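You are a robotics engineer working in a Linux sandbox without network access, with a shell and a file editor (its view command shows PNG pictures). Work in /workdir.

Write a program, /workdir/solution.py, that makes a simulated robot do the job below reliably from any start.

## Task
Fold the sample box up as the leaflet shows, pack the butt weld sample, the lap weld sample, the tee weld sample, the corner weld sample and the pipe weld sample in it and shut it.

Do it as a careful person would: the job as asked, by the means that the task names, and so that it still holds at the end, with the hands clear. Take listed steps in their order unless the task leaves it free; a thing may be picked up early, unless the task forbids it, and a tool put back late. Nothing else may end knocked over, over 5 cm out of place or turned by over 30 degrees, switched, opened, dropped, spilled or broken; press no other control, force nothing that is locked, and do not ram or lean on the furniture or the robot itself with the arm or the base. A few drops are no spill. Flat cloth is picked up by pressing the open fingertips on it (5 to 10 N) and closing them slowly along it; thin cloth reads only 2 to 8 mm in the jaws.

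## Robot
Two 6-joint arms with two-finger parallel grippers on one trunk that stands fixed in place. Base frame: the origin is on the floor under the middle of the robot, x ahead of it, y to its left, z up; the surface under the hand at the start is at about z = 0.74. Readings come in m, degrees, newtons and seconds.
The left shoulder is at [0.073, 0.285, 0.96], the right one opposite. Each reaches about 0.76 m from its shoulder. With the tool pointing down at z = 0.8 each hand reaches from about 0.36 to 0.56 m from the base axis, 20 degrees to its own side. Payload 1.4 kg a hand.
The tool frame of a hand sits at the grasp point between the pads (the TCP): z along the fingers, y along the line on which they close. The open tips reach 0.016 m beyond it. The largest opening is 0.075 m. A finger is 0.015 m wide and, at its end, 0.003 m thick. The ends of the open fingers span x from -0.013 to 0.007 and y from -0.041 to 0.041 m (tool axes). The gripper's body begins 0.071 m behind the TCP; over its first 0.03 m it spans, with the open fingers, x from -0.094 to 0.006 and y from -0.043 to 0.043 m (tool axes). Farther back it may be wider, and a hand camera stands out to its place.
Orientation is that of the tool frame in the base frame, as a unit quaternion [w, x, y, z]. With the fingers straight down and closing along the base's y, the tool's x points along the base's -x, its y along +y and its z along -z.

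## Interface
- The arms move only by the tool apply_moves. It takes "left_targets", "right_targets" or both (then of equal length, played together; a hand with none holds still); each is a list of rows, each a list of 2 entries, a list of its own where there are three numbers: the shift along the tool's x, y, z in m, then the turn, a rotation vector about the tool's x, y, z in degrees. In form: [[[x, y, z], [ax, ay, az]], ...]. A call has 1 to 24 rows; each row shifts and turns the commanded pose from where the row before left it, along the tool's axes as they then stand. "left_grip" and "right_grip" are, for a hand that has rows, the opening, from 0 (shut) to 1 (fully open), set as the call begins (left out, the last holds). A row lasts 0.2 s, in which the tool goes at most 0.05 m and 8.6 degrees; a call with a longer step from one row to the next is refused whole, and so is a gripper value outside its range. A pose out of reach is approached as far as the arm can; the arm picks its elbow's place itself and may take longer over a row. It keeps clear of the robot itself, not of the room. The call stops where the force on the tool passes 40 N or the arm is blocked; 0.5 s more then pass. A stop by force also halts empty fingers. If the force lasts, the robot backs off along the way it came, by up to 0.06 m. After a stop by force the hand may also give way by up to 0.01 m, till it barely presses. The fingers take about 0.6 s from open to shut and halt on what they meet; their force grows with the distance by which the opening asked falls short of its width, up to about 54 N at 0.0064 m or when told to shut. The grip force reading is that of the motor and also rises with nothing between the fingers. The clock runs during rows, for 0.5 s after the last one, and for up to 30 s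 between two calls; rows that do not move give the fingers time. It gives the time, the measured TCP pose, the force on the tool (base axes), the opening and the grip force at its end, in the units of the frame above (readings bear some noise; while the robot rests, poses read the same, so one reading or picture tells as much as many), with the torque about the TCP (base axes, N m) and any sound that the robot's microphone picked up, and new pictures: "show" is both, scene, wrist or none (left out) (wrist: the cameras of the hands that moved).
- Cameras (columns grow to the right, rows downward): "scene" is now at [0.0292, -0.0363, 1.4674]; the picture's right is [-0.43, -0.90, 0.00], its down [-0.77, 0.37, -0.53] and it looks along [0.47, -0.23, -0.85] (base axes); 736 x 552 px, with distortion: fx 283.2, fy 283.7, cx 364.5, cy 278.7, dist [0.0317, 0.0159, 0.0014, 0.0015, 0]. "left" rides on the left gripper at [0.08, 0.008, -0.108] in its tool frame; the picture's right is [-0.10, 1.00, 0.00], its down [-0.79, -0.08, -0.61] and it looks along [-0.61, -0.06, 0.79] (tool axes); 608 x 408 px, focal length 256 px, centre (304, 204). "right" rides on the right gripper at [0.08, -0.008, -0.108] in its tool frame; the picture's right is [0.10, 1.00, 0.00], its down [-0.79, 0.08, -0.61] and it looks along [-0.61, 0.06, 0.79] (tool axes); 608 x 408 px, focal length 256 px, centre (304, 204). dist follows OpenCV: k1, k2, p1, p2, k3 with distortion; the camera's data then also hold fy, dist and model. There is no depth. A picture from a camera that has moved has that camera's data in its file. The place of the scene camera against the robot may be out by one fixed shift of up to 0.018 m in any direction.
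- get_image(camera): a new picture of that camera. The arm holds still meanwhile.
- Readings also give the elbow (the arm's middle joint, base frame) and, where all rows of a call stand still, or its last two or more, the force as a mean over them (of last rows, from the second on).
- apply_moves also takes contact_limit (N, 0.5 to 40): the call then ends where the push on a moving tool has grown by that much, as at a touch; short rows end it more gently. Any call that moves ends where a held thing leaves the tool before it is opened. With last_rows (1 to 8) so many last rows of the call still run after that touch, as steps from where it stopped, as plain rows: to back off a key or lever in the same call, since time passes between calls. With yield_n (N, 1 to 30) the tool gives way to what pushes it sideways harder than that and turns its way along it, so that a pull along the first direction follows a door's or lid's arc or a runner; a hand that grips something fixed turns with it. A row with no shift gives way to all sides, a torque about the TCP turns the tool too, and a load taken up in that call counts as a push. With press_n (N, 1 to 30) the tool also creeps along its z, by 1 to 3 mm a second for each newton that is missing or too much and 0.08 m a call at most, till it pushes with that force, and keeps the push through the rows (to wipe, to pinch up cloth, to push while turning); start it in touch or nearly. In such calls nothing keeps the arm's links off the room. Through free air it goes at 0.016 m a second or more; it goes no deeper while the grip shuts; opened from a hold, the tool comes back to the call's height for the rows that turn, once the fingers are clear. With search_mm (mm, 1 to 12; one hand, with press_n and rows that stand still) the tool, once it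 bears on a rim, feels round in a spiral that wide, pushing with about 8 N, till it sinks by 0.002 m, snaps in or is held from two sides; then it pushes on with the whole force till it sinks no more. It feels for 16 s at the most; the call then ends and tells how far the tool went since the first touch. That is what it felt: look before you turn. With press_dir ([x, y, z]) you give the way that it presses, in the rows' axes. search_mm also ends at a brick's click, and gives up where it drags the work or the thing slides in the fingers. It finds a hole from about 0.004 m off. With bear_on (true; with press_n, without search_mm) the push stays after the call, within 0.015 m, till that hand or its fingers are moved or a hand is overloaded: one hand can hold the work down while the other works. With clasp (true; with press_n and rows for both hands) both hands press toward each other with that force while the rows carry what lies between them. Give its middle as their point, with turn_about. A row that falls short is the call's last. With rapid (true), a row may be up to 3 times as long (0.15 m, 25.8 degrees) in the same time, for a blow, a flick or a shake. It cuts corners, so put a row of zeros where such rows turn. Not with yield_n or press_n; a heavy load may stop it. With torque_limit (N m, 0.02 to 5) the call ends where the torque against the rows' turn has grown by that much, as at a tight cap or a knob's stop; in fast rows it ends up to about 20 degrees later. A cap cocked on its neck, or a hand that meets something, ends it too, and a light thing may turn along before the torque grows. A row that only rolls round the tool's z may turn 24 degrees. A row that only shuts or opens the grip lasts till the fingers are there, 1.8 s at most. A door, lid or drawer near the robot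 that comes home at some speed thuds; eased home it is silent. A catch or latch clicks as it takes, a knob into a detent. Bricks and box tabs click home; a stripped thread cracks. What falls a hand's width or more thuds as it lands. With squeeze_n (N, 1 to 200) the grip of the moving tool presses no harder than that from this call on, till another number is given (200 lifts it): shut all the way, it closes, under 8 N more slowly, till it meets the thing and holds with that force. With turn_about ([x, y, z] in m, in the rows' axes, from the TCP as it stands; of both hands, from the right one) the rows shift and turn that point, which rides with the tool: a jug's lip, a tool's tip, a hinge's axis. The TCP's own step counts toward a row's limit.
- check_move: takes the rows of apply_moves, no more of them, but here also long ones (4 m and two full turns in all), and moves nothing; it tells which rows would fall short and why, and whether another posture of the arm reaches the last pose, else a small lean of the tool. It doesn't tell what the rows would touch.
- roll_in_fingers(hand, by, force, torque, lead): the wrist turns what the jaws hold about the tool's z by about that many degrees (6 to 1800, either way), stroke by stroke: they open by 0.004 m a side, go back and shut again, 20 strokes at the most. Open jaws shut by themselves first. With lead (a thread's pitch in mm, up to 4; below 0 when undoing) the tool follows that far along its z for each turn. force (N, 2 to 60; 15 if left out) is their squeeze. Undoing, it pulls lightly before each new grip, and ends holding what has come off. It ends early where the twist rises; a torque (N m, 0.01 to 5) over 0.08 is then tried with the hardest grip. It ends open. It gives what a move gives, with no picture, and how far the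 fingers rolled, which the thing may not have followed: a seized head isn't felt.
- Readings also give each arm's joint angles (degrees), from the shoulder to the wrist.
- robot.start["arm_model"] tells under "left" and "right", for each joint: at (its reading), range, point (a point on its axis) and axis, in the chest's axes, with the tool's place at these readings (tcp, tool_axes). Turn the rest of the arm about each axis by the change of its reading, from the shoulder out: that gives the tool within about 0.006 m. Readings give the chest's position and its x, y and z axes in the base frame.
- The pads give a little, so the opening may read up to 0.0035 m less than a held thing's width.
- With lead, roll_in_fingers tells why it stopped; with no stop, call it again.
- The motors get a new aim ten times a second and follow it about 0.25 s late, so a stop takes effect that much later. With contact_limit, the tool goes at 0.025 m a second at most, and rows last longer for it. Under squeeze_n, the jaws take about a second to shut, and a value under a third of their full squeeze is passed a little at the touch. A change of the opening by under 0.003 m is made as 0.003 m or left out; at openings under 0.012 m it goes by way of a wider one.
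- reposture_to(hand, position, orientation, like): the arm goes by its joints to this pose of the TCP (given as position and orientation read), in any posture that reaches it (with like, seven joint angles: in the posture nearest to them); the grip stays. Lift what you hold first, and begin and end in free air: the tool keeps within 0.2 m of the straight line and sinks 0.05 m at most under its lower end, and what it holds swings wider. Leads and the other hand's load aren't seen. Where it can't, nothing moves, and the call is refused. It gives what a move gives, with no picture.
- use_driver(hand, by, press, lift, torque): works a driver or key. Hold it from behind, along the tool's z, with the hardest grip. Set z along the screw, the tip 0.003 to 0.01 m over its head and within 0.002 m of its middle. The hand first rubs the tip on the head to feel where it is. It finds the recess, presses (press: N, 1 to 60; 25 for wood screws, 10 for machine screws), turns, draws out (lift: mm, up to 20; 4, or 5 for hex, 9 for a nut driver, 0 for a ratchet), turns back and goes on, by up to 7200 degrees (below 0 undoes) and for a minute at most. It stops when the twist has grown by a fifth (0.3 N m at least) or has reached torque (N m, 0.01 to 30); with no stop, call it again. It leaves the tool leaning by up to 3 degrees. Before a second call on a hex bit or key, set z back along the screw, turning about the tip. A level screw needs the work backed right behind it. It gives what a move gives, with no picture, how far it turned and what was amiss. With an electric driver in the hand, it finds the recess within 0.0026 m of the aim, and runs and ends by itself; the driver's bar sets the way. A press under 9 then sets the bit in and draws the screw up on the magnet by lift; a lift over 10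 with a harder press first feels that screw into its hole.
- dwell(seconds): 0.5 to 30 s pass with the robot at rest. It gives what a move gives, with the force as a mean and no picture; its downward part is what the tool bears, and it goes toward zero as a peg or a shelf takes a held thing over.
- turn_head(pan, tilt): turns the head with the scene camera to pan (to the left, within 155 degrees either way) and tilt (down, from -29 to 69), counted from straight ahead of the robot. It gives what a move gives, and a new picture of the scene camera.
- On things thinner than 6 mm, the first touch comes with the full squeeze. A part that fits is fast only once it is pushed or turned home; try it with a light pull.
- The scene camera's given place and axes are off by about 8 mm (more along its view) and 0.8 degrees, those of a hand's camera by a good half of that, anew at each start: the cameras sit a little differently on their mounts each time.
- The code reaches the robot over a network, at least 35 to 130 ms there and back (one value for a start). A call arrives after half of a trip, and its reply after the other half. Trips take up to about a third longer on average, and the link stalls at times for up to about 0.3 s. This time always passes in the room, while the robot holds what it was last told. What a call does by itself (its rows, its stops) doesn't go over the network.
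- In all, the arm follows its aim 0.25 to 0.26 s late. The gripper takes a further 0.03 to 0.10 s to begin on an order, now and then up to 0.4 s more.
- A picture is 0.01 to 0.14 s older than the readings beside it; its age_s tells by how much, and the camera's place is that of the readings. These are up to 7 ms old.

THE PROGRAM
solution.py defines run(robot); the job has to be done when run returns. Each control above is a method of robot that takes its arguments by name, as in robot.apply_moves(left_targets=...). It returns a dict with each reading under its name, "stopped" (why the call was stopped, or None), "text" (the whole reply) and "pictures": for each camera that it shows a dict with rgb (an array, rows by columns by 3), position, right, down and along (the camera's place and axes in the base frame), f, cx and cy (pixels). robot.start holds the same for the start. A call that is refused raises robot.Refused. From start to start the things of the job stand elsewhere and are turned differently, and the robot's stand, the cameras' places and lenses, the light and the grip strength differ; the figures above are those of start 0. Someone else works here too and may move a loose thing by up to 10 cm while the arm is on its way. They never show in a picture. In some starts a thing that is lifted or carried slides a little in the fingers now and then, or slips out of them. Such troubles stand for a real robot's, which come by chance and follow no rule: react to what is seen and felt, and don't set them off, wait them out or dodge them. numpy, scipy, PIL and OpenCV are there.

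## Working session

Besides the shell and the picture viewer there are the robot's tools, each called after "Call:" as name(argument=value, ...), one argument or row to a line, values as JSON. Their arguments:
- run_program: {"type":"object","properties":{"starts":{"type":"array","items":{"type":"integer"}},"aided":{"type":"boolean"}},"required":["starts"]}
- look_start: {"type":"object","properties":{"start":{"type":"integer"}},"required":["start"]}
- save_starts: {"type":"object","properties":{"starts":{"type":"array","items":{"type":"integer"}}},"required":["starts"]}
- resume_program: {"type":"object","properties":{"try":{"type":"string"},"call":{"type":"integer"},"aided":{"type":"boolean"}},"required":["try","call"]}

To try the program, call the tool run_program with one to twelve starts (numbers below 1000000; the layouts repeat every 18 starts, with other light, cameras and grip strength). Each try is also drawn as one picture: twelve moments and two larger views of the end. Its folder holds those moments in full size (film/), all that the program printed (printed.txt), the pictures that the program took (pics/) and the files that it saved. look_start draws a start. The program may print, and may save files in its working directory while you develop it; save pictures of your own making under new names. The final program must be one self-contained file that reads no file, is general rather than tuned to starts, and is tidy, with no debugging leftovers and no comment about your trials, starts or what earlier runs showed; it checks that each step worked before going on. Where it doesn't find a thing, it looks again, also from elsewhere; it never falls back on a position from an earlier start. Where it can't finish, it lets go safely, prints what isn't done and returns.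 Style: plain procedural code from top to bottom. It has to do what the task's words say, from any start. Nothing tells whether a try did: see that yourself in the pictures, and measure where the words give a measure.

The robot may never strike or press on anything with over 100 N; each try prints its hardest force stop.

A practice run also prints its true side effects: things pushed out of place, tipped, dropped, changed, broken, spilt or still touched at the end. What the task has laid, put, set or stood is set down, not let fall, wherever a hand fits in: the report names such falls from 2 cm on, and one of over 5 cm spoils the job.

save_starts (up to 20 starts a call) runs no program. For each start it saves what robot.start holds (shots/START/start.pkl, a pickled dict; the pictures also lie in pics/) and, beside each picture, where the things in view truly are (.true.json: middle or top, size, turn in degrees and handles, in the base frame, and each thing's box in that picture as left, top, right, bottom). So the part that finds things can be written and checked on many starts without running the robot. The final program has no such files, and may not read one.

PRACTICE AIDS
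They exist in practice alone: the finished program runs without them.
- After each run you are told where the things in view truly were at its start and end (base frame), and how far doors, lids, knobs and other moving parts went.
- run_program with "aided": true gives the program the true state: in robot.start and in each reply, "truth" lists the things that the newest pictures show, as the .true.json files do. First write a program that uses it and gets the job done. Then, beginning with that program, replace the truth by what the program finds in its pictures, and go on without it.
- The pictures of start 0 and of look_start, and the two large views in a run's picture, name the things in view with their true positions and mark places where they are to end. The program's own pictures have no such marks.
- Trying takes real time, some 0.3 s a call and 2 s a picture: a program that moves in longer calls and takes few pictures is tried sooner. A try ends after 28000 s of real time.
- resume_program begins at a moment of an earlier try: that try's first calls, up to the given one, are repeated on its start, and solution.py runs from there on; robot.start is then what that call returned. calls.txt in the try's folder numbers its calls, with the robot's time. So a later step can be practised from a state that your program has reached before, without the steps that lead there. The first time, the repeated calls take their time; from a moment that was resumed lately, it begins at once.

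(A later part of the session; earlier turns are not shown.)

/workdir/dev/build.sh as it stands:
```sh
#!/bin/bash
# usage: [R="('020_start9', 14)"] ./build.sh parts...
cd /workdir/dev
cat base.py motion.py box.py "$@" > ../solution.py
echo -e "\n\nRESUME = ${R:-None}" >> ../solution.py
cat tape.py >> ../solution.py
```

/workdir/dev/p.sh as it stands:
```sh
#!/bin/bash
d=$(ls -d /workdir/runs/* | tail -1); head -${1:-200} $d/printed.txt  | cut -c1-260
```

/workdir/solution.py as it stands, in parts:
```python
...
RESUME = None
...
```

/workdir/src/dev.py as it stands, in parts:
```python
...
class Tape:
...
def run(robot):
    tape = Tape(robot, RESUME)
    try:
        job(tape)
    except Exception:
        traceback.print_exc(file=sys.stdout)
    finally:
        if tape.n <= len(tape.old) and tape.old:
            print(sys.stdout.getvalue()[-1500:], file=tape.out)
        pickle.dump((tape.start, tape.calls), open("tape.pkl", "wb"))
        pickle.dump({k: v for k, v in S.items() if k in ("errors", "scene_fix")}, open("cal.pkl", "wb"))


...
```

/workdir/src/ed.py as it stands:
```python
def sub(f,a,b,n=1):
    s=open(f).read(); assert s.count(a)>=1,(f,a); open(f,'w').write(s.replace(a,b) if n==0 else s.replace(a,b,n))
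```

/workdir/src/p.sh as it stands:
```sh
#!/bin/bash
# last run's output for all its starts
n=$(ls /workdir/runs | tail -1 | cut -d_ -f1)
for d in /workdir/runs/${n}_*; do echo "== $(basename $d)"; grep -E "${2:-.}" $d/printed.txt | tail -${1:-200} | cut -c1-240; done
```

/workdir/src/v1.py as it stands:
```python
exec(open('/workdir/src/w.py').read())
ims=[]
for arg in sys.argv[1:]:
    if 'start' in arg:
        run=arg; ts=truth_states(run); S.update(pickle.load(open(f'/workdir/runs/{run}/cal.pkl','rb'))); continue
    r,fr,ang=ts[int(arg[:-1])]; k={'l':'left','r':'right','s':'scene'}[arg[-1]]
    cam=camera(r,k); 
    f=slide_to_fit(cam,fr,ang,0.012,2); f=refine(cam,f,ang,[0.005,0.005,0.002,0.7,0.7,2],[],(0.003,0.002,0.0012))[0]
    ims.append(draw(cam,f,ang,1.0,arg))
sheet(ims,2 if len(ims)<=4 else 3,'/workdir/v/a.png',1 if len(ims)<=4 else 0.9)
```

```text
truly, at the end (base frame, m): sample box middle [0.361, 0.144, 0.741], turned 180.0 degrees; butt weld sample middle [0.528, -0.211, 0.748], turned 101.0 degrees; sample box inside top [0.361, 0.142, 0.743], turned 180.0 degrees; lap weld sample middle [0.271, -0.281, 0.748], turned -41.0 degrees; tee weld sample middle [0.386, -0.347, 0.758], turned 1.0 degrees; corner weld sample middle [0.508, -0.43, 0.762], turned 93.0 degrees; pipe weld sample middle [0.613, -0.311, 0.752], turned 141.0 degrees; sample box inner wall middle [0.361, 0.26, 0.782], turned to 57.7 degrees (shut 90.0, open 0.0); sample box right front ear middle [0.295, 0.218, 0.771], turned to 83.9 degrees (shut 90.0, open 0.0); sample box front wall middle [0.361, 0.244, 0.747], turned to 12.4 degrees (shut 90.0, open 0.0); stop pin middle [0.45, 0.484, 0.774], turned -90.0 degrees; sample box left front ear middle [0.426, 0.22, 0.77],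 turned to 78.5 degrees (shut 90.0, open 0.0); sample box right side middle [0.266, 0.144, 0.768], turned to 82.8 degrees (shut 90.0, open 0.0); sample box lid flap middle [0.359, -0.143, 0.742], turned to 0.9 degrees (shut 90.0, open 0.0); clamp nut middle [0.52, 0.482, 0.762], turned -90.0 degrees; locking pin middle [0.488, 0.175, 0.769], turned 0.0 degrees
truly, parts that move: sample box lid flap turns from 90 (shut) to 0 (open) degrees: -0 at the start, -0 to 1.1 on the way, 0.9 at the end; sample box right side turns from 90 (shut) to 0 (open) degrees: 0.1 at the start, 0.1 to 140.8 on the way, 82.8 at the end; sample box right back ear turns from 90 (shut) to 0 (open) degrees: 0 at the start, -12.7 to 145.5 on the way, 83.2 at the end; sample box back wall turns from 90 (shut) to 0 (open) degrees: -0.2 at the start, -1.5 to 4.7 on the way, 0 at the end; sample box right front ear turns from 90 (shut) to 0 (open) degrees: 0.5 at the start, -12.7 to 145.2 on the way, 83.9 at the end; sample box right lid wing turns from 90 (shut) to 0 (open) degrees: 0.3 at the start, 0.3 to 0.5 on the way, 0.4 at the end; sample box lid turns from 90 (shut) to 0 (open) degrees: 0.2 at the start, -0.3 to 1.3 on the way, -0 at the end; sample box front wall turns from 90 (shut) to 0 (open) degrees: -0 at the start, -0.2 to 90.5 on the way, 12.4 at the end
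fe=0/-7 Fbe=0/-6 Nside=82
[l ok 176/0.62] #149 t=371 box=(335,138,0.4) err=(-2,3,0.2) Fside=84 Ffe=0/-7 Fbe=81 Nside=82
[l ok 272/0.63] #158 t=394 box=(333,137,0.3) err=(-4,2,0.1) Fside=83 Ffe=0/-7 Fbe=81 Nside=83 Nbe=81/84
[l ok 179/0.67] #167 t=417 box=(332,137,0.6) err=(-5,2,0.4) Fside=85 Ffe=84 Fbe=81 Nside=85/82 Nbe=81/84
[l ok 256/0.62] #176 t=441 box=(331,136,0.9) err=(-5,0,0.7) Fside=86 Ffe=84 Fbe=81 Nside=83 Nfe=89/84 Nbe=81/84
[l ok 202/0.58] #189 t=477 box=(353,135,-0.2) err=(-3,1,0.8) frontW=38 Fside=86 Ffe=84 Fbe=81 Nside=82 Nfe=89/83 Nbe=81/84
[l ok 187/0.49] #214 t=524 box=(349,137,-0.1) err=(-7,3,0.9) frontW=21/90 top=-0/70 innerW=-1/108 Fside=90 Ffe=84/90 Fbe=81 Nside=96/90 Nfe=89 Nbe=81
!! 219 stopped in row 4 (left hand): the force on the tool passed its limit at 40 N (the readings are from after the stop); the commanded pose is now the measured one []
[l ok 193/0.53] #240 t=572 box=(354,157,-0.0) err=(-10,1,1.0) frontW=54 top=61/51 innerW=51/60 Fside=84 Ffe=84 Fbe=81 Nside=92/83 Nfe=89/84 Nbe=81
[l ok 189/0.56] #253 t=597 box=(361,134,-1.4) err=(-5,2,-0.4) frontW=54/51 top=61/51 innerW=51/60 Fside=84 Ffe=84 Fbe=81 Nside=86/83 Nfe=89/84 Nbe=81
  dragged to [0.355 0.135 0.   ]
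[l ok 239/0.58] #278 t=643 box=(373,133,-1.8) err=(-5,-0,0.2) frontW=22/15 top=61/56 innerW=54/64 Fside=85 Ffe=84 Fbe=81 Nside=84 Nfe=89/84 Nbe=81
[l ok 232/0.58] #291 t=668 box=(351,139,-1.3) err=(-6,1,-0.3) frontW=22/15 top=61/55 innerW=54/64 Fside=82 Ffe=84 Fbe=81 Nside=83 Nfe=89/84 Nbe=81
  dragged to [0.355 0.135 0.   ]
!! 296 stopped in row 4 (left hand): the force on the tool passed its limit at 40 N (the readings are from after the stop); the commanded pose is now the measured one []
[l ok 258/0.62] #317 t=716 box=(370,157,-1.0) err=(-6,-2,0.0) frontW=21/18 top=61/55 innerW=54/64 Fside=83 Ffe=84 Fbe=81 Nside=82 Nfe=89/84 Nbe=81
[l ok 231/0.58] #327 t=738 box=(358,143,-0.6) err=(-6,-0,0.4) frontW=21/18 top=61/55 innerW=54/63 Fside=82 Ffe=84 Fbe=81 Nside=81 Nfe=89/84 Nbe=81
  dragged to [0.355 0.135 0.   ]
lock the front wall: the fingers missed the card
[l ok 243/0.63] #340 t=762 box=(358,143,-0.2) err=(-6,0,0.8) frontW=18 top=64/55 innerW=57/63 Fside=83 Ffe=84 Fbe=81 Nside=84 Nfe=89/84 Nbe=81
[l ok 220/0.57] #365 t=810 box=(354,144,0.2) err=(-7,0,0.2) frontW=11 top=61/49 innerW=51/58 Fside=85 Ffe=84/78 Fbe=81 Nside=85 Nfe=89/84 Nbe=81
Stopped: could not lock the front wall.
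Not done: folding the box, packing the samples, shutting the box (0 samples are in).

start 14: the program ran to its end; ended at 905 s after 402 calls; force stops 0; side effects: none; picture: runs/058_start14/film.png
truly, at the start (base frame, m): sample box middle [0.357, 0.145, 0.742], turned -165.0 degrees; butt weld sample middle [0.286, -0.29, 0.748], turned 49.0 degrees; sample box inside top [0.358, 0.143, 0.744], turned -165.0 degrees; lap weld sample middle [0.286, -0.194, 0.748], turned -138.0 degrees; tee weld sample middle [0.674, -0.291, 0.752], turned 92.0 degrees; corner weld sample middle [0.356, -0.192, 0.754], turned -119.0 degrees; pipe weld sample middle [0.534, -0.294, 0.762], turned -123.0 degrees; sample box lid flap middle [0.431, -0.133, 0.742], turned to -0.1 degrees (shut 90.0, open 0.0); sample box right back ear middle [0.269, 0.018, 0.742], turned to -0.0 degrees (shut 90.0, open 0.0); sample box right side middle [0.243, 0.115, 0.742], turned to 0.1 degrees (shut 90.0, open 0.0); sample box right lid wing middle [0.305, -0.075, 0.742], turned to 0.1 degrees (shut 90.0, open 0.0); sample box back wall middle [0.383, 0.048, 0.743], turned to -0.0 degrees (shut 90.0, open 0.0); sample box lid middle [0.407, -0.045, 0.743], turned to -0.4 degrees (shut 90.0, open 0.0); sample box right front ear middle [0.217, 0.211, 0.742], turned to 0.1 degrees (shut 90.0, open 0.0); sample box front wall middle [0.331, 0.242, 0.742], turned to 0.0 degrees (shut 90.0, open 0.0); sample box wall top middle [0.324, 0.271, 0.742], turned to -0.0 degrees (shut 90.0, open 0.0)
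truly, at the end (base frame, m): sample box middle [0.363, 0.136, 0.744], turned 178.0 degrees; butt weld sample middle [0.286, -0.29, 0.748], turned 49.0 degrees; sample box inside top [0.363, 0.134, 0.745], turned 178.0 degrees; lap weld sample middle [0.373, -0.282, 0.748], turned -88.0 degrees; tee weld sample middle [0.674, -0.291, 0.752], turned 92.0 degrees; corner weld sample middle [0.458, -0.248, 0.762], turned -171.0 degrees; pipe weld sample middle [0.534, -0.294, 0.762], turned -123.0 degrees; sample box wall top middle [0.364, 0.207, 0.798], turned to 69.5 degrees (shut 90.0, open 0.0); sample box front wall middle [0.365, 0.21, 0.771], turned to 89.8 degrees (shut 90.0, open 0.0); sample box inner wall middle [0.365, 0.203, 0.773], turned to 108.9 degrees (shut 90.0, open 0.0); sample box lid flap middle [0.353, -0.151, 0.748], turned to 0.1 degrees (shut 90.0, open 0.0); sample box right side middle [0.271, 0.139, 0.768], turned to 90.4 degrees (shut 90.0, open 0.0); locking pin middle [0.489, 0.225, 0.769], turned 1.0 degrees; sample box left side middle [0.455, 0.133, 0.773], turned to 88.3 degrees (shut 90.0, open 0.0); sample box right lid wing middle [0.249, -0.06, 0.743], turned to 0.4 degrees (shut 90.0, open 0.0); sample box lid middle [0.356, -0.06, 0.746], turned to 0.3 degrees (shut 90.0, open 0.0)
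truly, parts that move: sample box lid flap turns from 90 (shut) to 0 (open) degrees: -0.1 at the start, -0.1 to 1.1 on the way, 0.1 at the end; sample box right back ear turns from 90 (shut) to 0 (open) degrees: -0 at the start, -10.1 to 145.5 on the way, 83.5 at the end; sample box right side turns from 90 (shut) to 0 (open) degrees: 0.1 at the start, 0 to 141 on the way, 90.4 at the end; sample box right lid wing turns from 90 (shut) to 0 (open) degrees: 0.1 at the start, 0.1 to 0.6 on the way, 0.4 at the end; sample box back wall turns from 90 (shut) to 0 (open) degrees: -0 at the start, -1.8 to 3.2 on the way, 0.8 at the end; sample box lid turns from 90 (shut) to 0 (open) degrees: -0.4 at the start, -0.9 to 0.3 on the way, 0.3 at the end; sample box right front ear turns from 90 (shut) to 0 (open) degrees: 0.1 at the start, -9.9 to 145.4 on the way, 89.6 at the end; sample box front wall turns from 90 (shut) to 0 (open) degrees: 0 at the start, -0.3 to 90.6 on the way, 89.8 at the end
,3,-0.1) Fside=86 Fwing=0 Ffe=0/-8 Fbe=0/-8 Nside=5/0
[l ok 277/0.83] #163 t=390 box=(372,140,-1.2) err=(-4,1,-0.2) Fside=86 Fwing=0 Ffe=0/-8 Fbe=0/-8 Nside=14/6
[l ok 236/0.79] #164 t=393 box=(372,140,-1.3) err=(-4,1,-0.3) Fside=86 Fwing=0 Ffe=0/-8 Fbe=0/-8 Nside=13/6
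[l ok 248/0.77] #171 t=408 box=(373,140,-1.4) err=(-3,1,-0.4) Fside=86 Fwing=0 Ffe=0/-8 Fbe=0/-8 Nside=28/25
[l ok 217/0.74] #172 t=410 box=(372,140,-1.6) err=(-4,1,-0.6) Fside=87 Fwing=0 Ffe=0/-8 Fbe=0/-8 Nside=29/25
[l ok 222/0.63] #181 t=429 box=(340,119,-0.0) err=(-2,1,-0.0) Fside=86 Fwing=0 Ffe=0/-5 Fbe=0/-8 Nside=68
[r ok 133/0.54] #183 t=437 box=(338,118,0.2) err=(-4,0,-0.0) Fside=85 Fwing=0 Ffe=0/-5 Fbe=0/-8 Nside=68
[r ok 126/0.58] #192 t=458 box=(332,127,-0.7) err=(-7,-6,-0.7) Fside=83 Fwing=0 Ffe=0/-5 Fbe=0/-8 Nside=88/82
[l ok 206/0.64] #196 t=469 box=(335,133,-0.5) err=(-4,-0,-0.5) Fside=84 Ffe=0/-5 Fbe=0/-8 Nside=82
[l ok 187/0.71] #205 t=496 box=(337,133,-0.2) err=(-2,0,-0.2) Fside=84 Ffe=0/-6 Fbe=80 Nside=82
[l ok 294/0.68] #214 t=520 box=(336,133,-0.2) err=(-3,0,-0.2) Fside=83 Ffe=0/-6 Fbe=80 Nside=83 Nbe=82
[l ok 170/0.69] #223 t=544 box=(334,134,0.2) err=(-5,1,0.2) Fside=86 Ffe=84 Fbe=80 Nside=85 Nbe=82
[l ok 254/0.62] #232 t=569 box=(335,133,0.0) err=(-4,-0,0.0) Fside=87 Ffe=84 Fbe=80 Nside=83 Nfe=89/84 Nbe=82
[l ok 174/0.52] #245 t=606 box=(350,138,0.0) err=(-2,-1,0.0) frontW=32/39 Fside=87 Ffe=84 Fbe=80 Nside=83 Nfe=89/83 Nbe=82
[l ok 187/0.50] #270 t=655 box=(350,132,0.7) err=(-4,-7,1.7) TILT2 frontW=61/90 top=18/70 innerW=15/108 Fside=86/88 Ffe=84/90 Fbe=80 Nside=92 Nfe=89 Nbe=82
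[l ok 198/0.52] #295 t=703 box=(351,131,0.4) err=(-5,-6,1.4) TILT2 frontW=62/90 top=19/77 innerW=16/102 Fside=86 Ffe=84/90 Fbe=80 Nside=93 Nfe=89 Nbe=82
[l ok 206/0.54] #320 t=751 box=(353,130,0.0) err=(-3,-7,1.0) TILT2 frontW=62/90 top=18/77 innerW=17/102 Fside=88 Ffe=84/90 Fbe=80 Nside=94/91 Nfe=89 Nbe=82
[l ok 208/0.55] #345 t=799 box=(356,130,-0.3) err=(-4,-7,0.7) TILT2 frontW=63/90 top=19/77 innerW=16/102 Fside=86 Ffe=84/90 Fbe=80 Nside=95/91 Nfe=89 Nbe=82
[l ok 195/0.52] #370 t=847 box=(357,130,-0.5) err=(-4,-5,1.5) TILT2 frontW=62/90 top=20/76 innerW=15/102 Fside=87 Ffe=84/90 Fbe=80 Nside=96/91 Nfe=89 Nbe=82
[l ok 188/0.50] #395 t=895 box=(358,130,-0.9) err=(-5,-6,1.1) TILT2 frontW=61/90 top=21/70 innerW=16/109 Fside=86 Ffe=84/90 Fbe=80 Nside=96/90 Nfe=89 Nbe=82
Stopped: could not lock the front wall.
Not done: folding the box, packing the samples, shutting the box (0 samples are in).

start 17: the program ran to its end; ended at 1025 s after 426 calls; force stops 1, the hardest at 40 N; side effects: none; picture: runs/058_start17/film.png
truly, at the start (base frame, m): sample box middle [0.338, 0.202, 0.741], turned 167.0 degrees; butt weld sample middle [0.454, -0.405, 0.756], turned 49.0 degrees; sample box inside top [0.338, 0.201, 0.743], turned 167.0 degrees; lap weld sample middle [0.462, -0.203, 0.756], turned -128.0 degrees; tee weld sample middle [0.732, -0.305, 0.752], turned -158.0 degrees; corner weld sample middle [0.332, -0.208, 0.752], turned 18.0 degrees; pipe weld sample middle [0.633, -0.204, 0.752], turned 93.0 degrees; sample box lid middle [0.295, 0.011, 0.741], turned to 0.0 degrees (shut 90.0, open 0.0); sample box back wall middle [0.316, 0.104, 0.741], turned to -0.0 degrees (shut 90.0, open 0.0); sample box right lid wing middle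 [0.19, 0.031, 0.741], turned to 0.0 degrees (shut 90.0, open 0.0); sample box right back ear middle [0.201, 0.13, 0.741], turned to 0.0 degrees (shut 90.0, open 0.0); sample box lid flap middle [0.275, -0.078, 0.741], turned to 0.0 degrees (shut 90.0, open 0.0); sample box left lid wing middle [0.399, -0.016, 0.741], turned to 0.0 degrees (shut 90.0, open 0.0); sample box left back ear middle [0.431, 0.079, 0.741], turned to 0.0 degrees (shut 90.0, open 0.0); sample box right side middle [0.223, 0.228, 0.741], turned to -0.0 degrees (shut 90.0, open 0.0); sample box left side middle [0.453, 0.176, 0.741], turned to -0.0 degrees (shut 90.0, open 0.0)
truly, at the end (base frame, m): sample box middle [0.34, 0.123, 0.741], turned 177.0 degrees; sample box inside top [0.34, 0.121, 0.743], turned 177.0 degrees; tee weld sample middle [0.34, 0.129, 0.755], turned -94.0 degrees; pipe weld sample middle [0.386, 0.089, 0.755], turned 170.0 degrees; sample box wall top middle [0.344, 0.194, 0.795], turned to 80.5 degrees (shut 90.0, open 0.0); sample box right front ear middle [0.281, 0.197, 0.768], turned to 89.6 degrees (shut 90.0, open 0.0); sample box front wall middle [0.344, 0.197, 0.768], turned to 89.6 degrees (shut 90.0, open 0.0); sample box inner wall middle [0.343, 0.19, 0.77], turned to 98.9 degrees (shut 90.0, open 0.0); sample box lid flap middle [0.343, 0.186, 0.766], turned to 86.9 degrees (shut 90.0, open 0.0); sample box right side middle [0.248, 0.128, 0.768], turned to 89.6 degrees (shut 90.0, open 0.0); sample box right lid wing middle [0.252, 0.125, 0.771], turned to 88.0 degrees (shut 90.0, open 0.0); sample box lid middle [0.339, 0.118, 0.791], turned to 92.9 degrees (shut 90.0, open 0.0); locking pin middle [0.489, 0.224, 0.769], turned 2.0 degrees; sample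 box left lid wing middle [0.427, 0.115, 0.771], turned to 88.0 degrees (shut 90.0, open 0.0); sample box left side middle [0.431, 0.118, 0.768], turned to 89.6 degrees (shut 90.0, open 0.0); sample box right back ear middle [0.273, 0.055, 0.768], turned to 89.6 degrees (shut 90.0, open 0.0)
truly, parts that move: sample box lid turns from 90 (shut) to 0 (open) degrees: 0 at the start, -1.7 to 92.9 on the way, 92.9 at the end; sample box back wall turns from 90 (shut) to 0 (open) degrees: -0 at the start, -1.5 to 90.5 on the way, 89.9 at the end; sample box right lid wing turns from 90 (shut) to 0 (open) degrees: 0 at the start, 0 to 147.5 on the way, 88 at the end; sample box right back ear turns from 90 (shut) to 0 (open) degrees: 0 at the start, -13.2 to 145.2 on the way, 89.6 at the end; sample box lid flap turns from 90 (shut) to 0 (open) degrees: 0 at the start, -18.6 to 109.1 on the way, 86.9 at the end; sample box left lid wing turns from 90 (shut) to 0 (open) degrees: 0 at the start, 0 to 149.6 on the way, 88 at the end; sample box left back ear turns from 90 (shut) to 0 (open) degrees: 0 at the start, -20.5 to 140 on the way, 89.6 at the end; sample box right side turns from 90 (shut) to 0 (open) degrees: -0 at the start, -0 to 141 on the way, 89.6 at the end
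ng=86 Ffe=90 Fbe=80 Nside=89 Nwing=86 Nfe=88 Nbe=80/84
[r ok 217/0.56] #328 t=791 box=(373,138,3.4) err=(2,4,0.4) frontW=88 top=70/80 innerW=106/99 backW=17 flap=57/60 Fside=84/89 Fwing=86 Ffe=90 Fbe=80 Nside=90 Nwing=86 Nfe=88 Nbe=80/84
[r ok 236/0.51] #335 t=804 box=(344,126,-2.6) err=(2,3,0.4) frontW=88 top=70/80 innerW=106/99 backW=19 flap=57/60 Fside=87 Fwing=86 Ffe=90 Fbe=80 Nside=90 Nwing=86 Nfe=88 Nbe=80/84
  pick #340 lap(455,-226,10,y6,q0.84)~8 {'tilt': 20.0, 'width': 0.0357, 'short': 0.0, 'heading': 6.0}
[r ok 151/0.61] #341 t=821 box=(343,128,-2.6) err=(1,5,0.4) frontW=88 top=70/80 innerW=106/99 backW=12/20 flap=57/60 Fside=87 Fwing=86 Ffe=90 Fbe=80 Nside=89 Nwing=86 Nfe=88 Nbe=80/84
  down #346 [0.392 0.15  0.743] 87 20
  pick #352 corner(342,-251,0,y6,q0.87)~8 {'tilt': 20.0, 'width': 0.0272, 'short': 0.0, 'heading': 6.0}
[r ok 150/0.57] #353 t=848 box=(342,128,-2.5) err=(0,5,0.5) frontW=88 top=70/80 innerW=106/99 backW=4/20 flap=57/60 Fside=88 Fwing=86 Ffe=90 Fbe=80 Nside=90 Nwing=86 Nfe=88 Nbe=80/84
  down #358 [0.291 0.155 0.743] 87 18
  pick #364 pipe(632,-199,0,y0,q0.79)~10 {'tilt': 28.0, 'width': 0.033, 'short': 0.0, 'heading': 10.0}
[r ok 128/0.50] #365 t=876 box=(342,129,-2.7) err=(2,6,0.3) frontW=88 top=70/80 innerW=106/99 backW=10/20 flap=57/60 Fside=88 Fwing=86 Ffe=90 Fbe=80 Nside=89 Nwing=86 Nfe=88 Nbe=80/84
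  down #370 [0.39  0.093 0.743] 87 18
  pick #380 butt(446,-401,10,y138,q0.59)~10 {'tilt': 45.0, 'width': 0.0278, 'short': 0.0, 'heading': 318.0}
[r ok 137/0.52] #382 t=917 box=(340,127,-2.8) err=(0,4,0.2) frontW=88 top=70/80 innerW=106/99 backW=9/20 flap=57/60 Fside=88 Fwing=86 Ffe=90 Fbe=80 Nside=89 Nwing=86 Nfe=88 Nbe=80/84
  down #387 [0.287 0.097 0.743] 87 28
  pick #394 tee(726,-304,0,y24,q0.83)~3 {'tilt': 45.0, 'width': 0.035, 'short': 0.0, 'heading': 24.0}
[r ok 146/0.54] #396 t=949 box=(342,126,-3.6) err=(2,4,-0.6) frontW=88 top=70/80 innerW=106/99 backW=9/20 flap=57/60 Fside=87 Fwing=86 Ffe=90 Fbe=80 Nside=89 Nwing=86 Nfe=88 Nbe=80/84
  down #401 [0.342 0.122 0.743] 86 28
  samples edge -0.426
[r ok 219/0.51] #404 t=966 box=(342,126,-3.2) err=(2,4,-0.2) frontW=88 top=70/80 innerW=106/99 backW=16/20 lid=3/-1 flap=57/60 Fside=86/89 Fwing=86 Ffe=90 Fbe=80 Nside=91/89 Nwing=86 Nfe=88 Nbe=80/84
[r ok 112/0.39] #425 t=1021 box=(340,122,-2.6) err=(0,-1,0.4) frontW=88 top=70/80 innerW=106/99 backW=92 lid=89/93 flap=86 Fside=87 Fwing=86 Ffe=90 Fbe=80/90 Nside=93/90 Nwing=86 Nfe=88 Nbe=80/90
The box is folded, packed and shut.
```

```bash
cd /workdir/src; python3 - <<'E'
from ed import sub
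sub('dev.py','''    tape = Tape(robot, RESUME)
    try:''','''    screen, sys.stdout = sys.stdout, open("log.txt", "w")
    tape = Tape(robot, RESUME)
    try:''')
sub('dev.py','''        pickle.dump((tape.start''','''        sys.stdout.flush()
        print(open("log.txt").read().splitlines()[-1][:100], file=screen)
        pickle.dump((tape.start''')
sub('p.sh','grep -E "${2:-.}" $d/printed.txt','cat $d/log.txt $d/printed.txt 2>/dev/null | grep -E "${2:-.}"')
E
python3 v1.py 058_start7 252r 058_start13 214l 058_start14 270l 058_start10 266l
```

```text
(no output)
```

View /workdir/v/a.png

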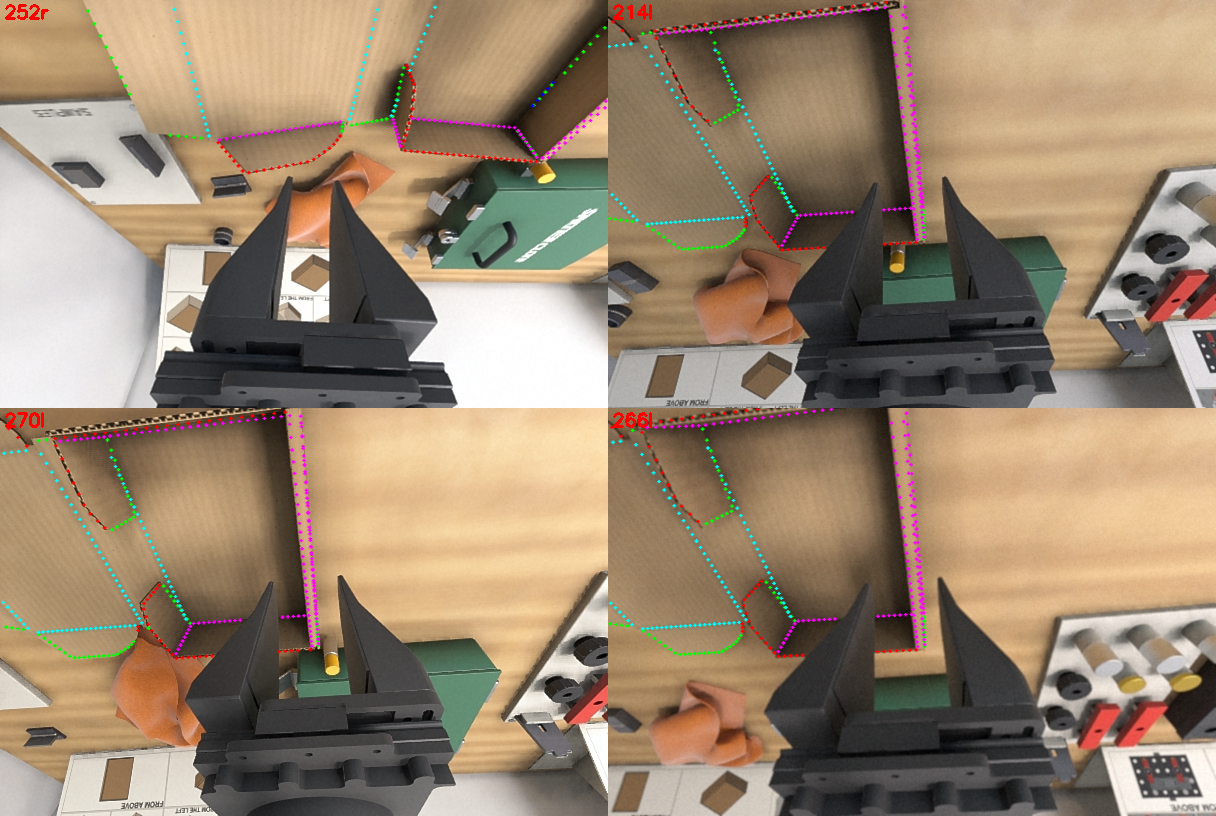

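```bash
cd /workdir/src; ls -la; wc -l *.py; cat build.sh; cat p.sh
```

```text
total 204
drwxr-xr-x  2 agent agent  4096 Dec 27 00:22 .
drwxr-xr-x 10 agent agent  4096 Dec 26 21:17 ..
-rw-r--r--  1 agent agent  6040 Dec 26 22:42 a_base.py
-rw-r--r--  1 agent agent  6605 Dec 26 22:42 b_motion.py
-rwxr-xr-x  1 agent agent   243 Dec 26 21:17 build.sh
-rw-r--r--  1 agent agent  2792 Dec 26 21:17 c_box.py
-rw-r--r--  1 agent agent 13625 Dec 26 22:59 d_see.py
-rw-r--r--  1 agent agent  6145 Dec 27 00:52 dev.py
-rw-r--r--  1 agent agent  1903 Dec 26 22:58 dry.py
-rw-r--r--  1 agent agent  6131 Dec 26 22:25 e_calibrate.py
-rw-r--r--  1 agent agent   134 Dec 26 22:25 ed.py
-rw-r--r--  1 agent agent  6576 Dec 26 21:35 f_samples.py
-rw-r--r--  1 agent agent  8879 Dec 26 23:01 g_pick.py
-rw-r--r--  1 agent agent  6723 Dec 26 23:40 h_track.py
-rw-r--r--  1 agent agent 16819 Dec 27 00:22 i_fold.py
-rw-r--r--  1 agent agent  4709 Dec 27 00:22 j_pack.py
-rw-r--r--  1 agent agent  3178 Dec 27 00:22 k_shut.py
-rwxr-xr-x  1 agent agent   257 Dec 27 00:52 p.sh
-rw-r--r--  1 agent agent   509 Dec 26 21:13 t1.py
-rw-r--r--  1 agent agent   189 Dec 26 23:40 t10.py
-rw-r--r--  1 agent agent  1454 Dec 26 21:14 t2.py
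-rw-r--r--  1 agent agent  1387 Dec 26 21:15 t3.py
-rw-r--r--  1 agent agent  1276 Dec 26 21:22 t4.py
-rw-r--r--  1 agent agent  1149 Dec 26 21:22 t5.py
-rw-r--r--  1 agent agent  1033 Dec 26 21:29 t6.py
-rw-r--r--  1 agent agent  1348 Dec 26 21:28 t7.py
-rw-r--r--  1 agent agent  1327 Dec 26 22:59 t8.py
-rw-r--r--  1 agent agent   325 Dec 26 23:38 t9.py
-rw-r--r--  1 agent agent   547 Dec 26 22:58 v1.py
-rw-r--r--  1 agent agent  2045 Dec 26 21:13 w.py
-rw-r--r--  1 agent agent  1223 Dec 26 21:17 x1.py
-rw-r--r--  1 agent agent   249 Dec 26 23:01 x2.py
-rw-r--r--  1 agent agent  2136 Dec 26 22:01 x3.py
-rw-r--r--  1 agent agent   109 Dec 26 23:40 x4.py
-rw-r--r--  1 agent agent  1078 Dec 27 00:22 z_run.py
   157 a_base.py
   148 b_motion.py
    60 c_box.py
   230 d_see.py
   156 dev.py
    37 dry.py
   101 e_calibrate.py
     2 ed.py
   112 f_samples.py
   160 g_pick.py
   150 h_track.py
   375 i_fold.py
   107 j_pack.py
    69 k_shut.py
     9 t1.py
     4 t10.py
    18 t2.py
    22 t3.py
    17 t4.py
    19 t5.py
    15 t6.py
    14 t7.py
    19 t8.py
     6 t9.py
    10 v1.py
    37 w.py
    27 x1.py
    13 x2.py
    39 x3.py
     6 x4.py
    32 z_run.py
  2171 total
#!/bin/bash
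# usage: [R="('020_start9', 14)"] ./build.sh extra parts...
cd /workdir/src
cat [a-n]_*.py "$@" > ../solution.py
echo -e "\n\nRESUME = ${R:-None}" >> ../solution.py
cat dev.py >> ../solution.py
python3 -m py_compile ../solution.py
#!/bin/bash
# last run's output for all its starts
n=$(ls /workdir/runs | tail -1 | cut -d_ -f1)
for d in /workdir/runs/${n}_*; do echo "== $(basename $d)"; cat $d/log.txt $d/printed.txt 2>/dev/null | grep -E "${2:-.}" | tail -${1:-200} | cut -c1-240; done
```

```bash
cd /workdir/src; cat a_base.py b_motion.py
```

```text
import re

import numpy as np
import cv2
from scipy.ndimage import gaussian_filter1d, map_coordinates, maximum_filter1d
from scipy.optimize import least_squares
from scipy.spatial.distance import cdist
from scipy.spatial.transform import Rotation as Rot

np.set_printoptions(precision=4, suppress=True, linewidth=200)
HANDS = ("left", "right")
S = {}
UP = np.array([0.0, 0.0, 1.0])
TABLE = 0.74
CARD = 0.0026


def unit(v):
    v = np.asarray(v, float)
    return v / np.linalg.norm(v)


def rot(axis, deg):
    return cv2.Rodrigues(unit(axis) * np.radians(deg))[0]


def sd(deg):
    return np.sin(np.radians(deg))


def cd(deg):
    return np.cos(np.radians(deg))


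def axes(z, x):
    z = unit(z)
    x = unit(np.asarray(x, float) - z * np.dot(x, z))
    return np.column_stack([x, np.cross(z, x), z])


def solve(residuals, x, spread, tolerance):
    """Least squares from x, with a pull toward zero by this spread. Gives the best x and the spread that is left."""
    fit = least_squares(lambda y: np.r_[residuals(x + y * spread), x / spread + y], np.zeros(len(x)), ftol=tolerance)
    return x + fit.x * spread, spread * np.sqrt(np.diag(np.linalg.inv(fit.jac.T @ fit.jac)))


def read_pose(r, hand):
    w, x, y, z = r[hand + "_orientation"]
    return np.array(r[hand + "_position"], float), Rot.from_quat([x, y, z, w]).as_matrix()


def joints_for(hand, p, R):
    """Joint angles (base, shoulder, elbow, pitch, yaw, roll) for a pose."""
    w = np.asarray(p) - 0.1663 * R[:, 2] - 0.044 * R[:, 0] - [0.06, 0.3 if hand == "left" else -0.3, 0.96]
    a = np.arctan2(w[1], w[0])
    M = rot(UP, -np.degrees(a)) @ R
    yaw = np.arcsin(np.clip(M[1, 2], -1, 1))
    pitch = np.arctan2(-M[2, 2], M[0, 2])
    if pitch < -np.pi / 2:
        pitch += 2 * np.pi
    N = (rot([0, 1, 0], np.degrees(pitch)) @ rot(UP, np.degrees(yaw))).T @ M
    roll = np.arctan2(N[1, 0], -N[2, 0])
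    r = np.hypot(w[0], w[1]) - 0.02 - 0.074 * np.cos(pitch)
    h = w[2] + 0.074 * np.sin(pitch)
    l1, l2 = 0.264, np.hypot(0.245, 0.06)
    c = (r * r + h * h - l1 * l1 - l2 * l2) / (2 * l1 * l2)
    bend = np.arccos(np.clip(c, -1, 1))
    shoulder = np.arctan2(r, h) - np.arctan2(l2 * np.sin(bend), l1 + l2 * np.cos(bend))
    elbow = bend + np.arctan2(0.06, 0.245)
    return np.degrees([a, shoulder, elbow, pitch - shoulder - elbow + np.pi / 2, yaw, roll])


RANGE = np.array([[-140, -87.5, 20, -87.5, -87.5, -117.5], [140, 117.5, 174.5, 87.5, 87.5, 117.5]])


def margin(hand, p, R):
    """How far the nearest joint stays from its end."""
    q = joints_for(hand, p, R)
    return min((q - RANGE[0]).min(), (RANGE[1] - q).min())


def ray(cam, px):
    px = np.asarray(px, float).reshape(-1, 2)
    K = np.array([[cam["f"], 0, cam["cx"]], [0, cam.get("fy", cam["f"]), cam["cy"]], [0, 0, 1.0]])
    n = cv2.undistortPoints(px.reshape(-1, 1, 2), K, np.asarray(cam.get("dist", np.zeros(5)), float)).reshape(-1, 2)
    return n[:, :1] * cam["right"] + n[:, 1:] * cam["down"] + cam["along"]


def on_plane(cam, px, z):
    d = ray(cam, px)
    return cam["position"] + d * ((z - cam["position"][2]) / d[:, 2:])


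def project(cam, pts):
    q = (np.asarray(pts, float).reshape(-1, 3) - cam["position"]) @ np.column_stack([cam["right"], cam["down"], cam["along"]])
    z = np.maximum(q[:, 2], 1e-3)
    x, y = q[:, 0] / z, q[:, 1] / z
    if "dist" in cam:
        k1, k2, p1, p2, k3 = cam["dist"]
        r2 = x * x + y * y
        g = 1 + r2 * (k1 + r2 * (k2 + r2 * k3))
        x, y = x * g + 2 * p1 * x * y + p2 * (r2 + 2 * x * x), y * g + p1 * (r2 + 2 * y * y) + 2 * p2 * x * y
    return np.column_stack([cam["cx"] + cam["f"] * x, cam["cy"] + cam.get("fy", cam["f"]) * y])


def chain(hand, q):
    """Pose of the TCP and the 6 x 6 Jacobian (per radian) at these joint angles."""
    p, R = np.array([0.06, 0.3 if hand == "left" else -0.3, 0.96]), np.eye(3)
    steps = [([0, 0, 0], UP, q[0]), ([0.02, 0, 0], [0, 1, 0], q[1]), ([0, 0, 0.264], [0, 1, 0], q[2] - 90),
             ([0.245, 0, 0.06], [0, 1, 0], q[3]), ([0.074, 0, 0], UP, q[4]), ([0, 0, 0], [1, 0, 0], q[5])]
    joints = []
    for shift, axis, angle in steps:
        p = p + R @ shift
        joints.append((p, R @ axis))
        R = R @ rot(axis, angle)
    p = p + R @ [0.1663, 0, -0.044]
    origins, spins = np.array(joints).transpose(1, 0, 2)
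    J = np.hstack([np.cross(spins, p - origins), spins]).T
    return p, R @ np.array([[0, 0, 1.0], [0, 1, 0], [-1, 0, 0]]), J


# An arm's errors: joint offsets (deg), sag (deg per N m), shift (m), camera shift (m), camera turn (deg).
ARM_USUAL = np.r_[0, -0.8, 1.0, 0, 0, 0, 0, 0.5, 0, 0.95, 1.35, 0, np.zeros(9)]
ARM_SPREAD = np.r_[0.7, 0.7, 0.7, 3, 3, 2, 0.01, 0.15, 0.15, 0.5, 0.5, 0.01, 0.008, 0.005, 0.004, [0.004] * 3, [0.4] * 3]


def joint_errors(hand, q, errors):
    _, R, J = chain(hand, q)
    weight = -7.0 * UP
    load = J.T @ np.r_[weight, np.cross(R @ [-0.035, 0, -0.1], weight)] - [0, 2.4, 1.9, 0, 0, 0]
    return errors[:6] + errors[6:12] * load


def true_pose(hand, reply=None, errors=None):
    errors = S["errors"][hand] if errors is None else errors
    q = joints_for(hand, *read_pose(reply or S["last"], hand))
    p, R, _ = chain(hand, q + joint_errors(hand, q, errors))
    return p + errors[12:15], R


def joints_to_read(hand, p, R):
    """What the joints read when the tool truly is at p, R."""
    q = joints_for(hand, p - S["errors"][hand][12:15], R)
    return q - joint_errors(hand, q, S["errors"][hand])


def camera_on(hand, picture, p, R, errors):
    side = 1 if hand == "left" else -1
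    look = axes([-0.609, -0.06 * side, 0.791], [-0.098 * side, 0.995, 0])
    look = R @ cv2.Rodrigues(np.radians(errors[18:21]))[0] @ look
    place = p + R @ (np.array([0.08, 0.008 * side, -0.108]) + errors[15:18])
    return dict(picture, position=place, right=look[:, 0], down=look[:, 1], along=look[:, 2])


def hand_camera(hand, reply, errors=None):
    errors = S["errors"][hand] if errors is None else errors
    return camera_on(hand, reply["pictures"][hand], *true_pose(hand, reply, errors), errors)


STIFFNESS = np.array([1.4, 1.4, 1.4, 0.19, 0.19, 0.19])
STICTION = np.array([0.38, 1.08, 0.8, 0.6, 0.6, 0.58])
TIP = np.array([0.0, 0.0, 0.016])
NO_FORCE = np.zeros(6)


def begin(robot):
    S["robot"] = robot
    S["last"] = robot.start
    S["errors"] = {hand: ARM_USUAL for hand in HANDS}
    S["opening"] = {hand: 0.075 for hand in HANDS}
    S.update(angles={}, clicks=0, samples=[], packed=[], scene_fix=(np.eye(3), np.zeros(3)), wood=False, plate=False)
    for key in ("cmd", "aim", "lead", "balance", "bias"):
        S[key] = {}
    for hand in HANDS:
        resync(hand)


def resync(hand):
    p, R = read_pose(S["last"], hand)
    S["cmd"][hand] = (p, R)
    S["aim"][hand] = (*true_pose(hand), NO_FORCE)
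    S["balance"][hand] = joints_for(hand, p, R)
    S["lead"][hand] = np.zeros(6)
    S["bias"][hand] = np.zeros(6)


def anchor(hand):
    """In free air, make sure that the robot's commanded pose is the one noted here."""
    p, R = S["cmd"][hand]
    S["last"] = S["robot"].reposture_to(hand=hand, position=p.tolist(), orientation=np.roll(Rot.from_matrix(R).as_quat(), 1).tolist())


def full(pose):
    return np.asarray(pose[0], float), pose[1], np.asarray(pose[2], float) if len(pose) > 2 else NO_FORCE


def between(a, b, n):
    a, b = full(a), full(b)
    turn = Rot.from_matrix(a[1].T @ b[1]).as_rotvec()
    return [(a[0] + (b[0] - a[0]) * s, a[1] @ Rot.from_rotvec(turn * s).as_matrix(), a[2] + (b[2] - a[2]) * s)
            for s in np.arange(1, n + 1) / n]


def rows_needed(a, b, step, turn):
    angle = np.degrees(Rot.from_matrix(a[1].T @ b[1]).magnitude())
    return max(1, int(np.ceil(max(np.linalg.norm(b[0] - a[0]) / step, angle / turn))))


def body_overlap(p, R, opening):
    """How far the hand has to move ahead to keep clear of the robot's own platform."""
    half = max(opening / 2 + 0.026, 0.047)
    corners = [[x, y * side, z] for side in (-1, 1) for x, y, z in (
        (0.006, opening / 2 + 0.026, -0.055), (-0.094, opening / 2 + 0.026, -0.055), (0.006, half, -0.075), (-0.094, half, -0.075),
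        (0.006, 0.047, -0.095), (-0.094, 0.047, -0.095), (0.098, 0.024, -0.092), (0.006, opening / 2, 0.016))]
    x, _, z = (p + np.array(corners) @ R.T).T
    return max(0, np.where(z < 0.875, 0.15 + np.sqrt(np.maximum(0.015 ** 2 - np.maximum(z - 0.86, 0) ** 2, 0)) - x, 0).max())


def command_for(hand, p, R, force):
    """The pose to command so that the soft, sticky joints bring the tool to p, R, pushing with force at its tip."""
    q = joints_to_read(hand, p, R)
    J = chain(hand, q)[2]
    balance = q + J.T @ force / STIFFNESS + S["bias"][hand]
    S["lead"][hand] = np.clip(S["lead"][hand] + (balance - S["balance"][hand]) / 0.12, -1, 1)
    S["balance"][hand] = balance
    p, R, _ = chain(hand, np.clip(balance + STICTION * S["lead"][hand], *RANGE))
    return p + [body_overlap(p, R, S["opening"][hand]), 0, 0], R


def send(poses, grips, extra):
    """Command these poses, one per row, in one call."""
    args = dict(extra, **{hand + "_grip": float(grip) for hand, grip in grips.items()})
    for hand, track in poses.items():
        args[hand + "_targets"] = [[(R0.T @ (p - p0)).tolist(), np.degrees(Rot.from_matrix(R0.T @ R).as_rotvec()).tolist()]
                                   for (p0, R0, *_), (p, R, _) in zip([S["cmd"][hand]] + track, track)]
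    S["last"] = r = S["robot"].apply_moves(**args)
    S["clicks"] += r.get("heard", "").count("click")
    for hand, track in poses.items():
        S["cmd"][hand] = read_pose(r, hand) if r["stopped"] or "out of reach" in r["text"] else track[-1][:2]
    return r


def in_rows(poses):
    """The poses, with more in between where a step is too long for a row."""
    rows, now = {hand: [] for hand in poses}, dict(S["cmd"])
    for step in zip(*poses.values()):
        to = dict(zip(poses, step))
        n = max(rows_needed(now[hand], to[hand], 0.048, 8.4) for hand in poses)
        for hand in poses:
            rows[hand] += between(now[hand], to[hand], n)
        now.update(to)
    return rows


def is_passing(reply, hands):
    """Whether a call was stopped by a mere jolt: a touch that left no force, or a change of the grip."""
    load = max(np.linalg.norm(reply[hand + "_wrist_force"]) for hand in hands)
    return "left the tool" in reply["stopped"] or "passed its limit" in reply["stopped"] and load < 10


def play(tracks, grips={}, rest=2, show="none", **extra):
    """Play lists of aims, one per row, for one or both hands."""
    poses, jolts = {}, 0
    for hand, track in tracks.items():
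        S["opening"][hand] = max(S["last"][hand + "_width"], 0.075 * grips.get(hand, 0))
        poses[hand] = [command_for(hand, *aim) for aim in track]
        poses[hand] += poses[hand][-1:] * rest
        S["aim"][hand] = track[-1]
    while poses[hand]:
        poses, done = in_rows(poses), 24
        r = send({h: track[:24] for h, track in poses.items()}, grips, dict(extra, show=show if len(poses[hand]) <= 24 else "none"))
        if r["stopped"] and jolts < 2 and is_passing(r, tracks):
            jolts, done = jolts + 1, min(int((re.findall(r"row (\d+)", r["stopped"]) or [24])[0]), len(poses[hand])) - 1
        elif r["stopped"] or "out of reach" in r["text"]:
            for h in tracks:
                resync(h)
            raise RuntimeError(r["stopped"] or "a pose was out of reach")
        poses = {h: track[done:] for h, track in poses.items()}
    return r


def go(left=None, right=None, grips={}, step=0.035, turn=7.0, **extra):
    goals = {h: [g] if isinstance(g, tuple) else g for h, g in (("left", left), ("right", right)) if g is not None}
    tracks = {h: [] for h in goals}
    now = {h: S["aim"][h] for h in goals}
    for k in range(max(len(g) for g in goals.values())):
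        to = {h: full(g[min(k, len(g) - 1)]) for h, g in goals.items()}
        n = max(max(rows_needed(now[h], to[h], step, turn), int(np.linalg.norm(to[h][2][:3] - now[h][2][:3]) / 3)) for h in goals)
        for h in goals:
            tracks[h] += between(now[h], to[h], n)
        now = to
    return play(tracks, grips, **extra)


def shut(hand, aim, squeeze):
    """Close the fingers while going to an aim, and wait till they bear. Gives the opening."""
    go(**{hand: aim}, grips={hand: 0}, squeeze_n=squeeze, rest=4)
    for _ in range(3):
        if S["last"][hand + "_finger_force"] < min(0.6 * squeeze, 25):
            go(**{hand: aim}, grips={hand: 0}, rest=1)
    return S["last"][hand + "_width"]


DOWN = axes([0, 0, -1], [-1, 0, 0])
PARK = {"left": (np.array([0.27, 0.36, 0.95]), DOWN), "right": (np.array([0.27, -0.33, 0.95]), DOWN)}
```

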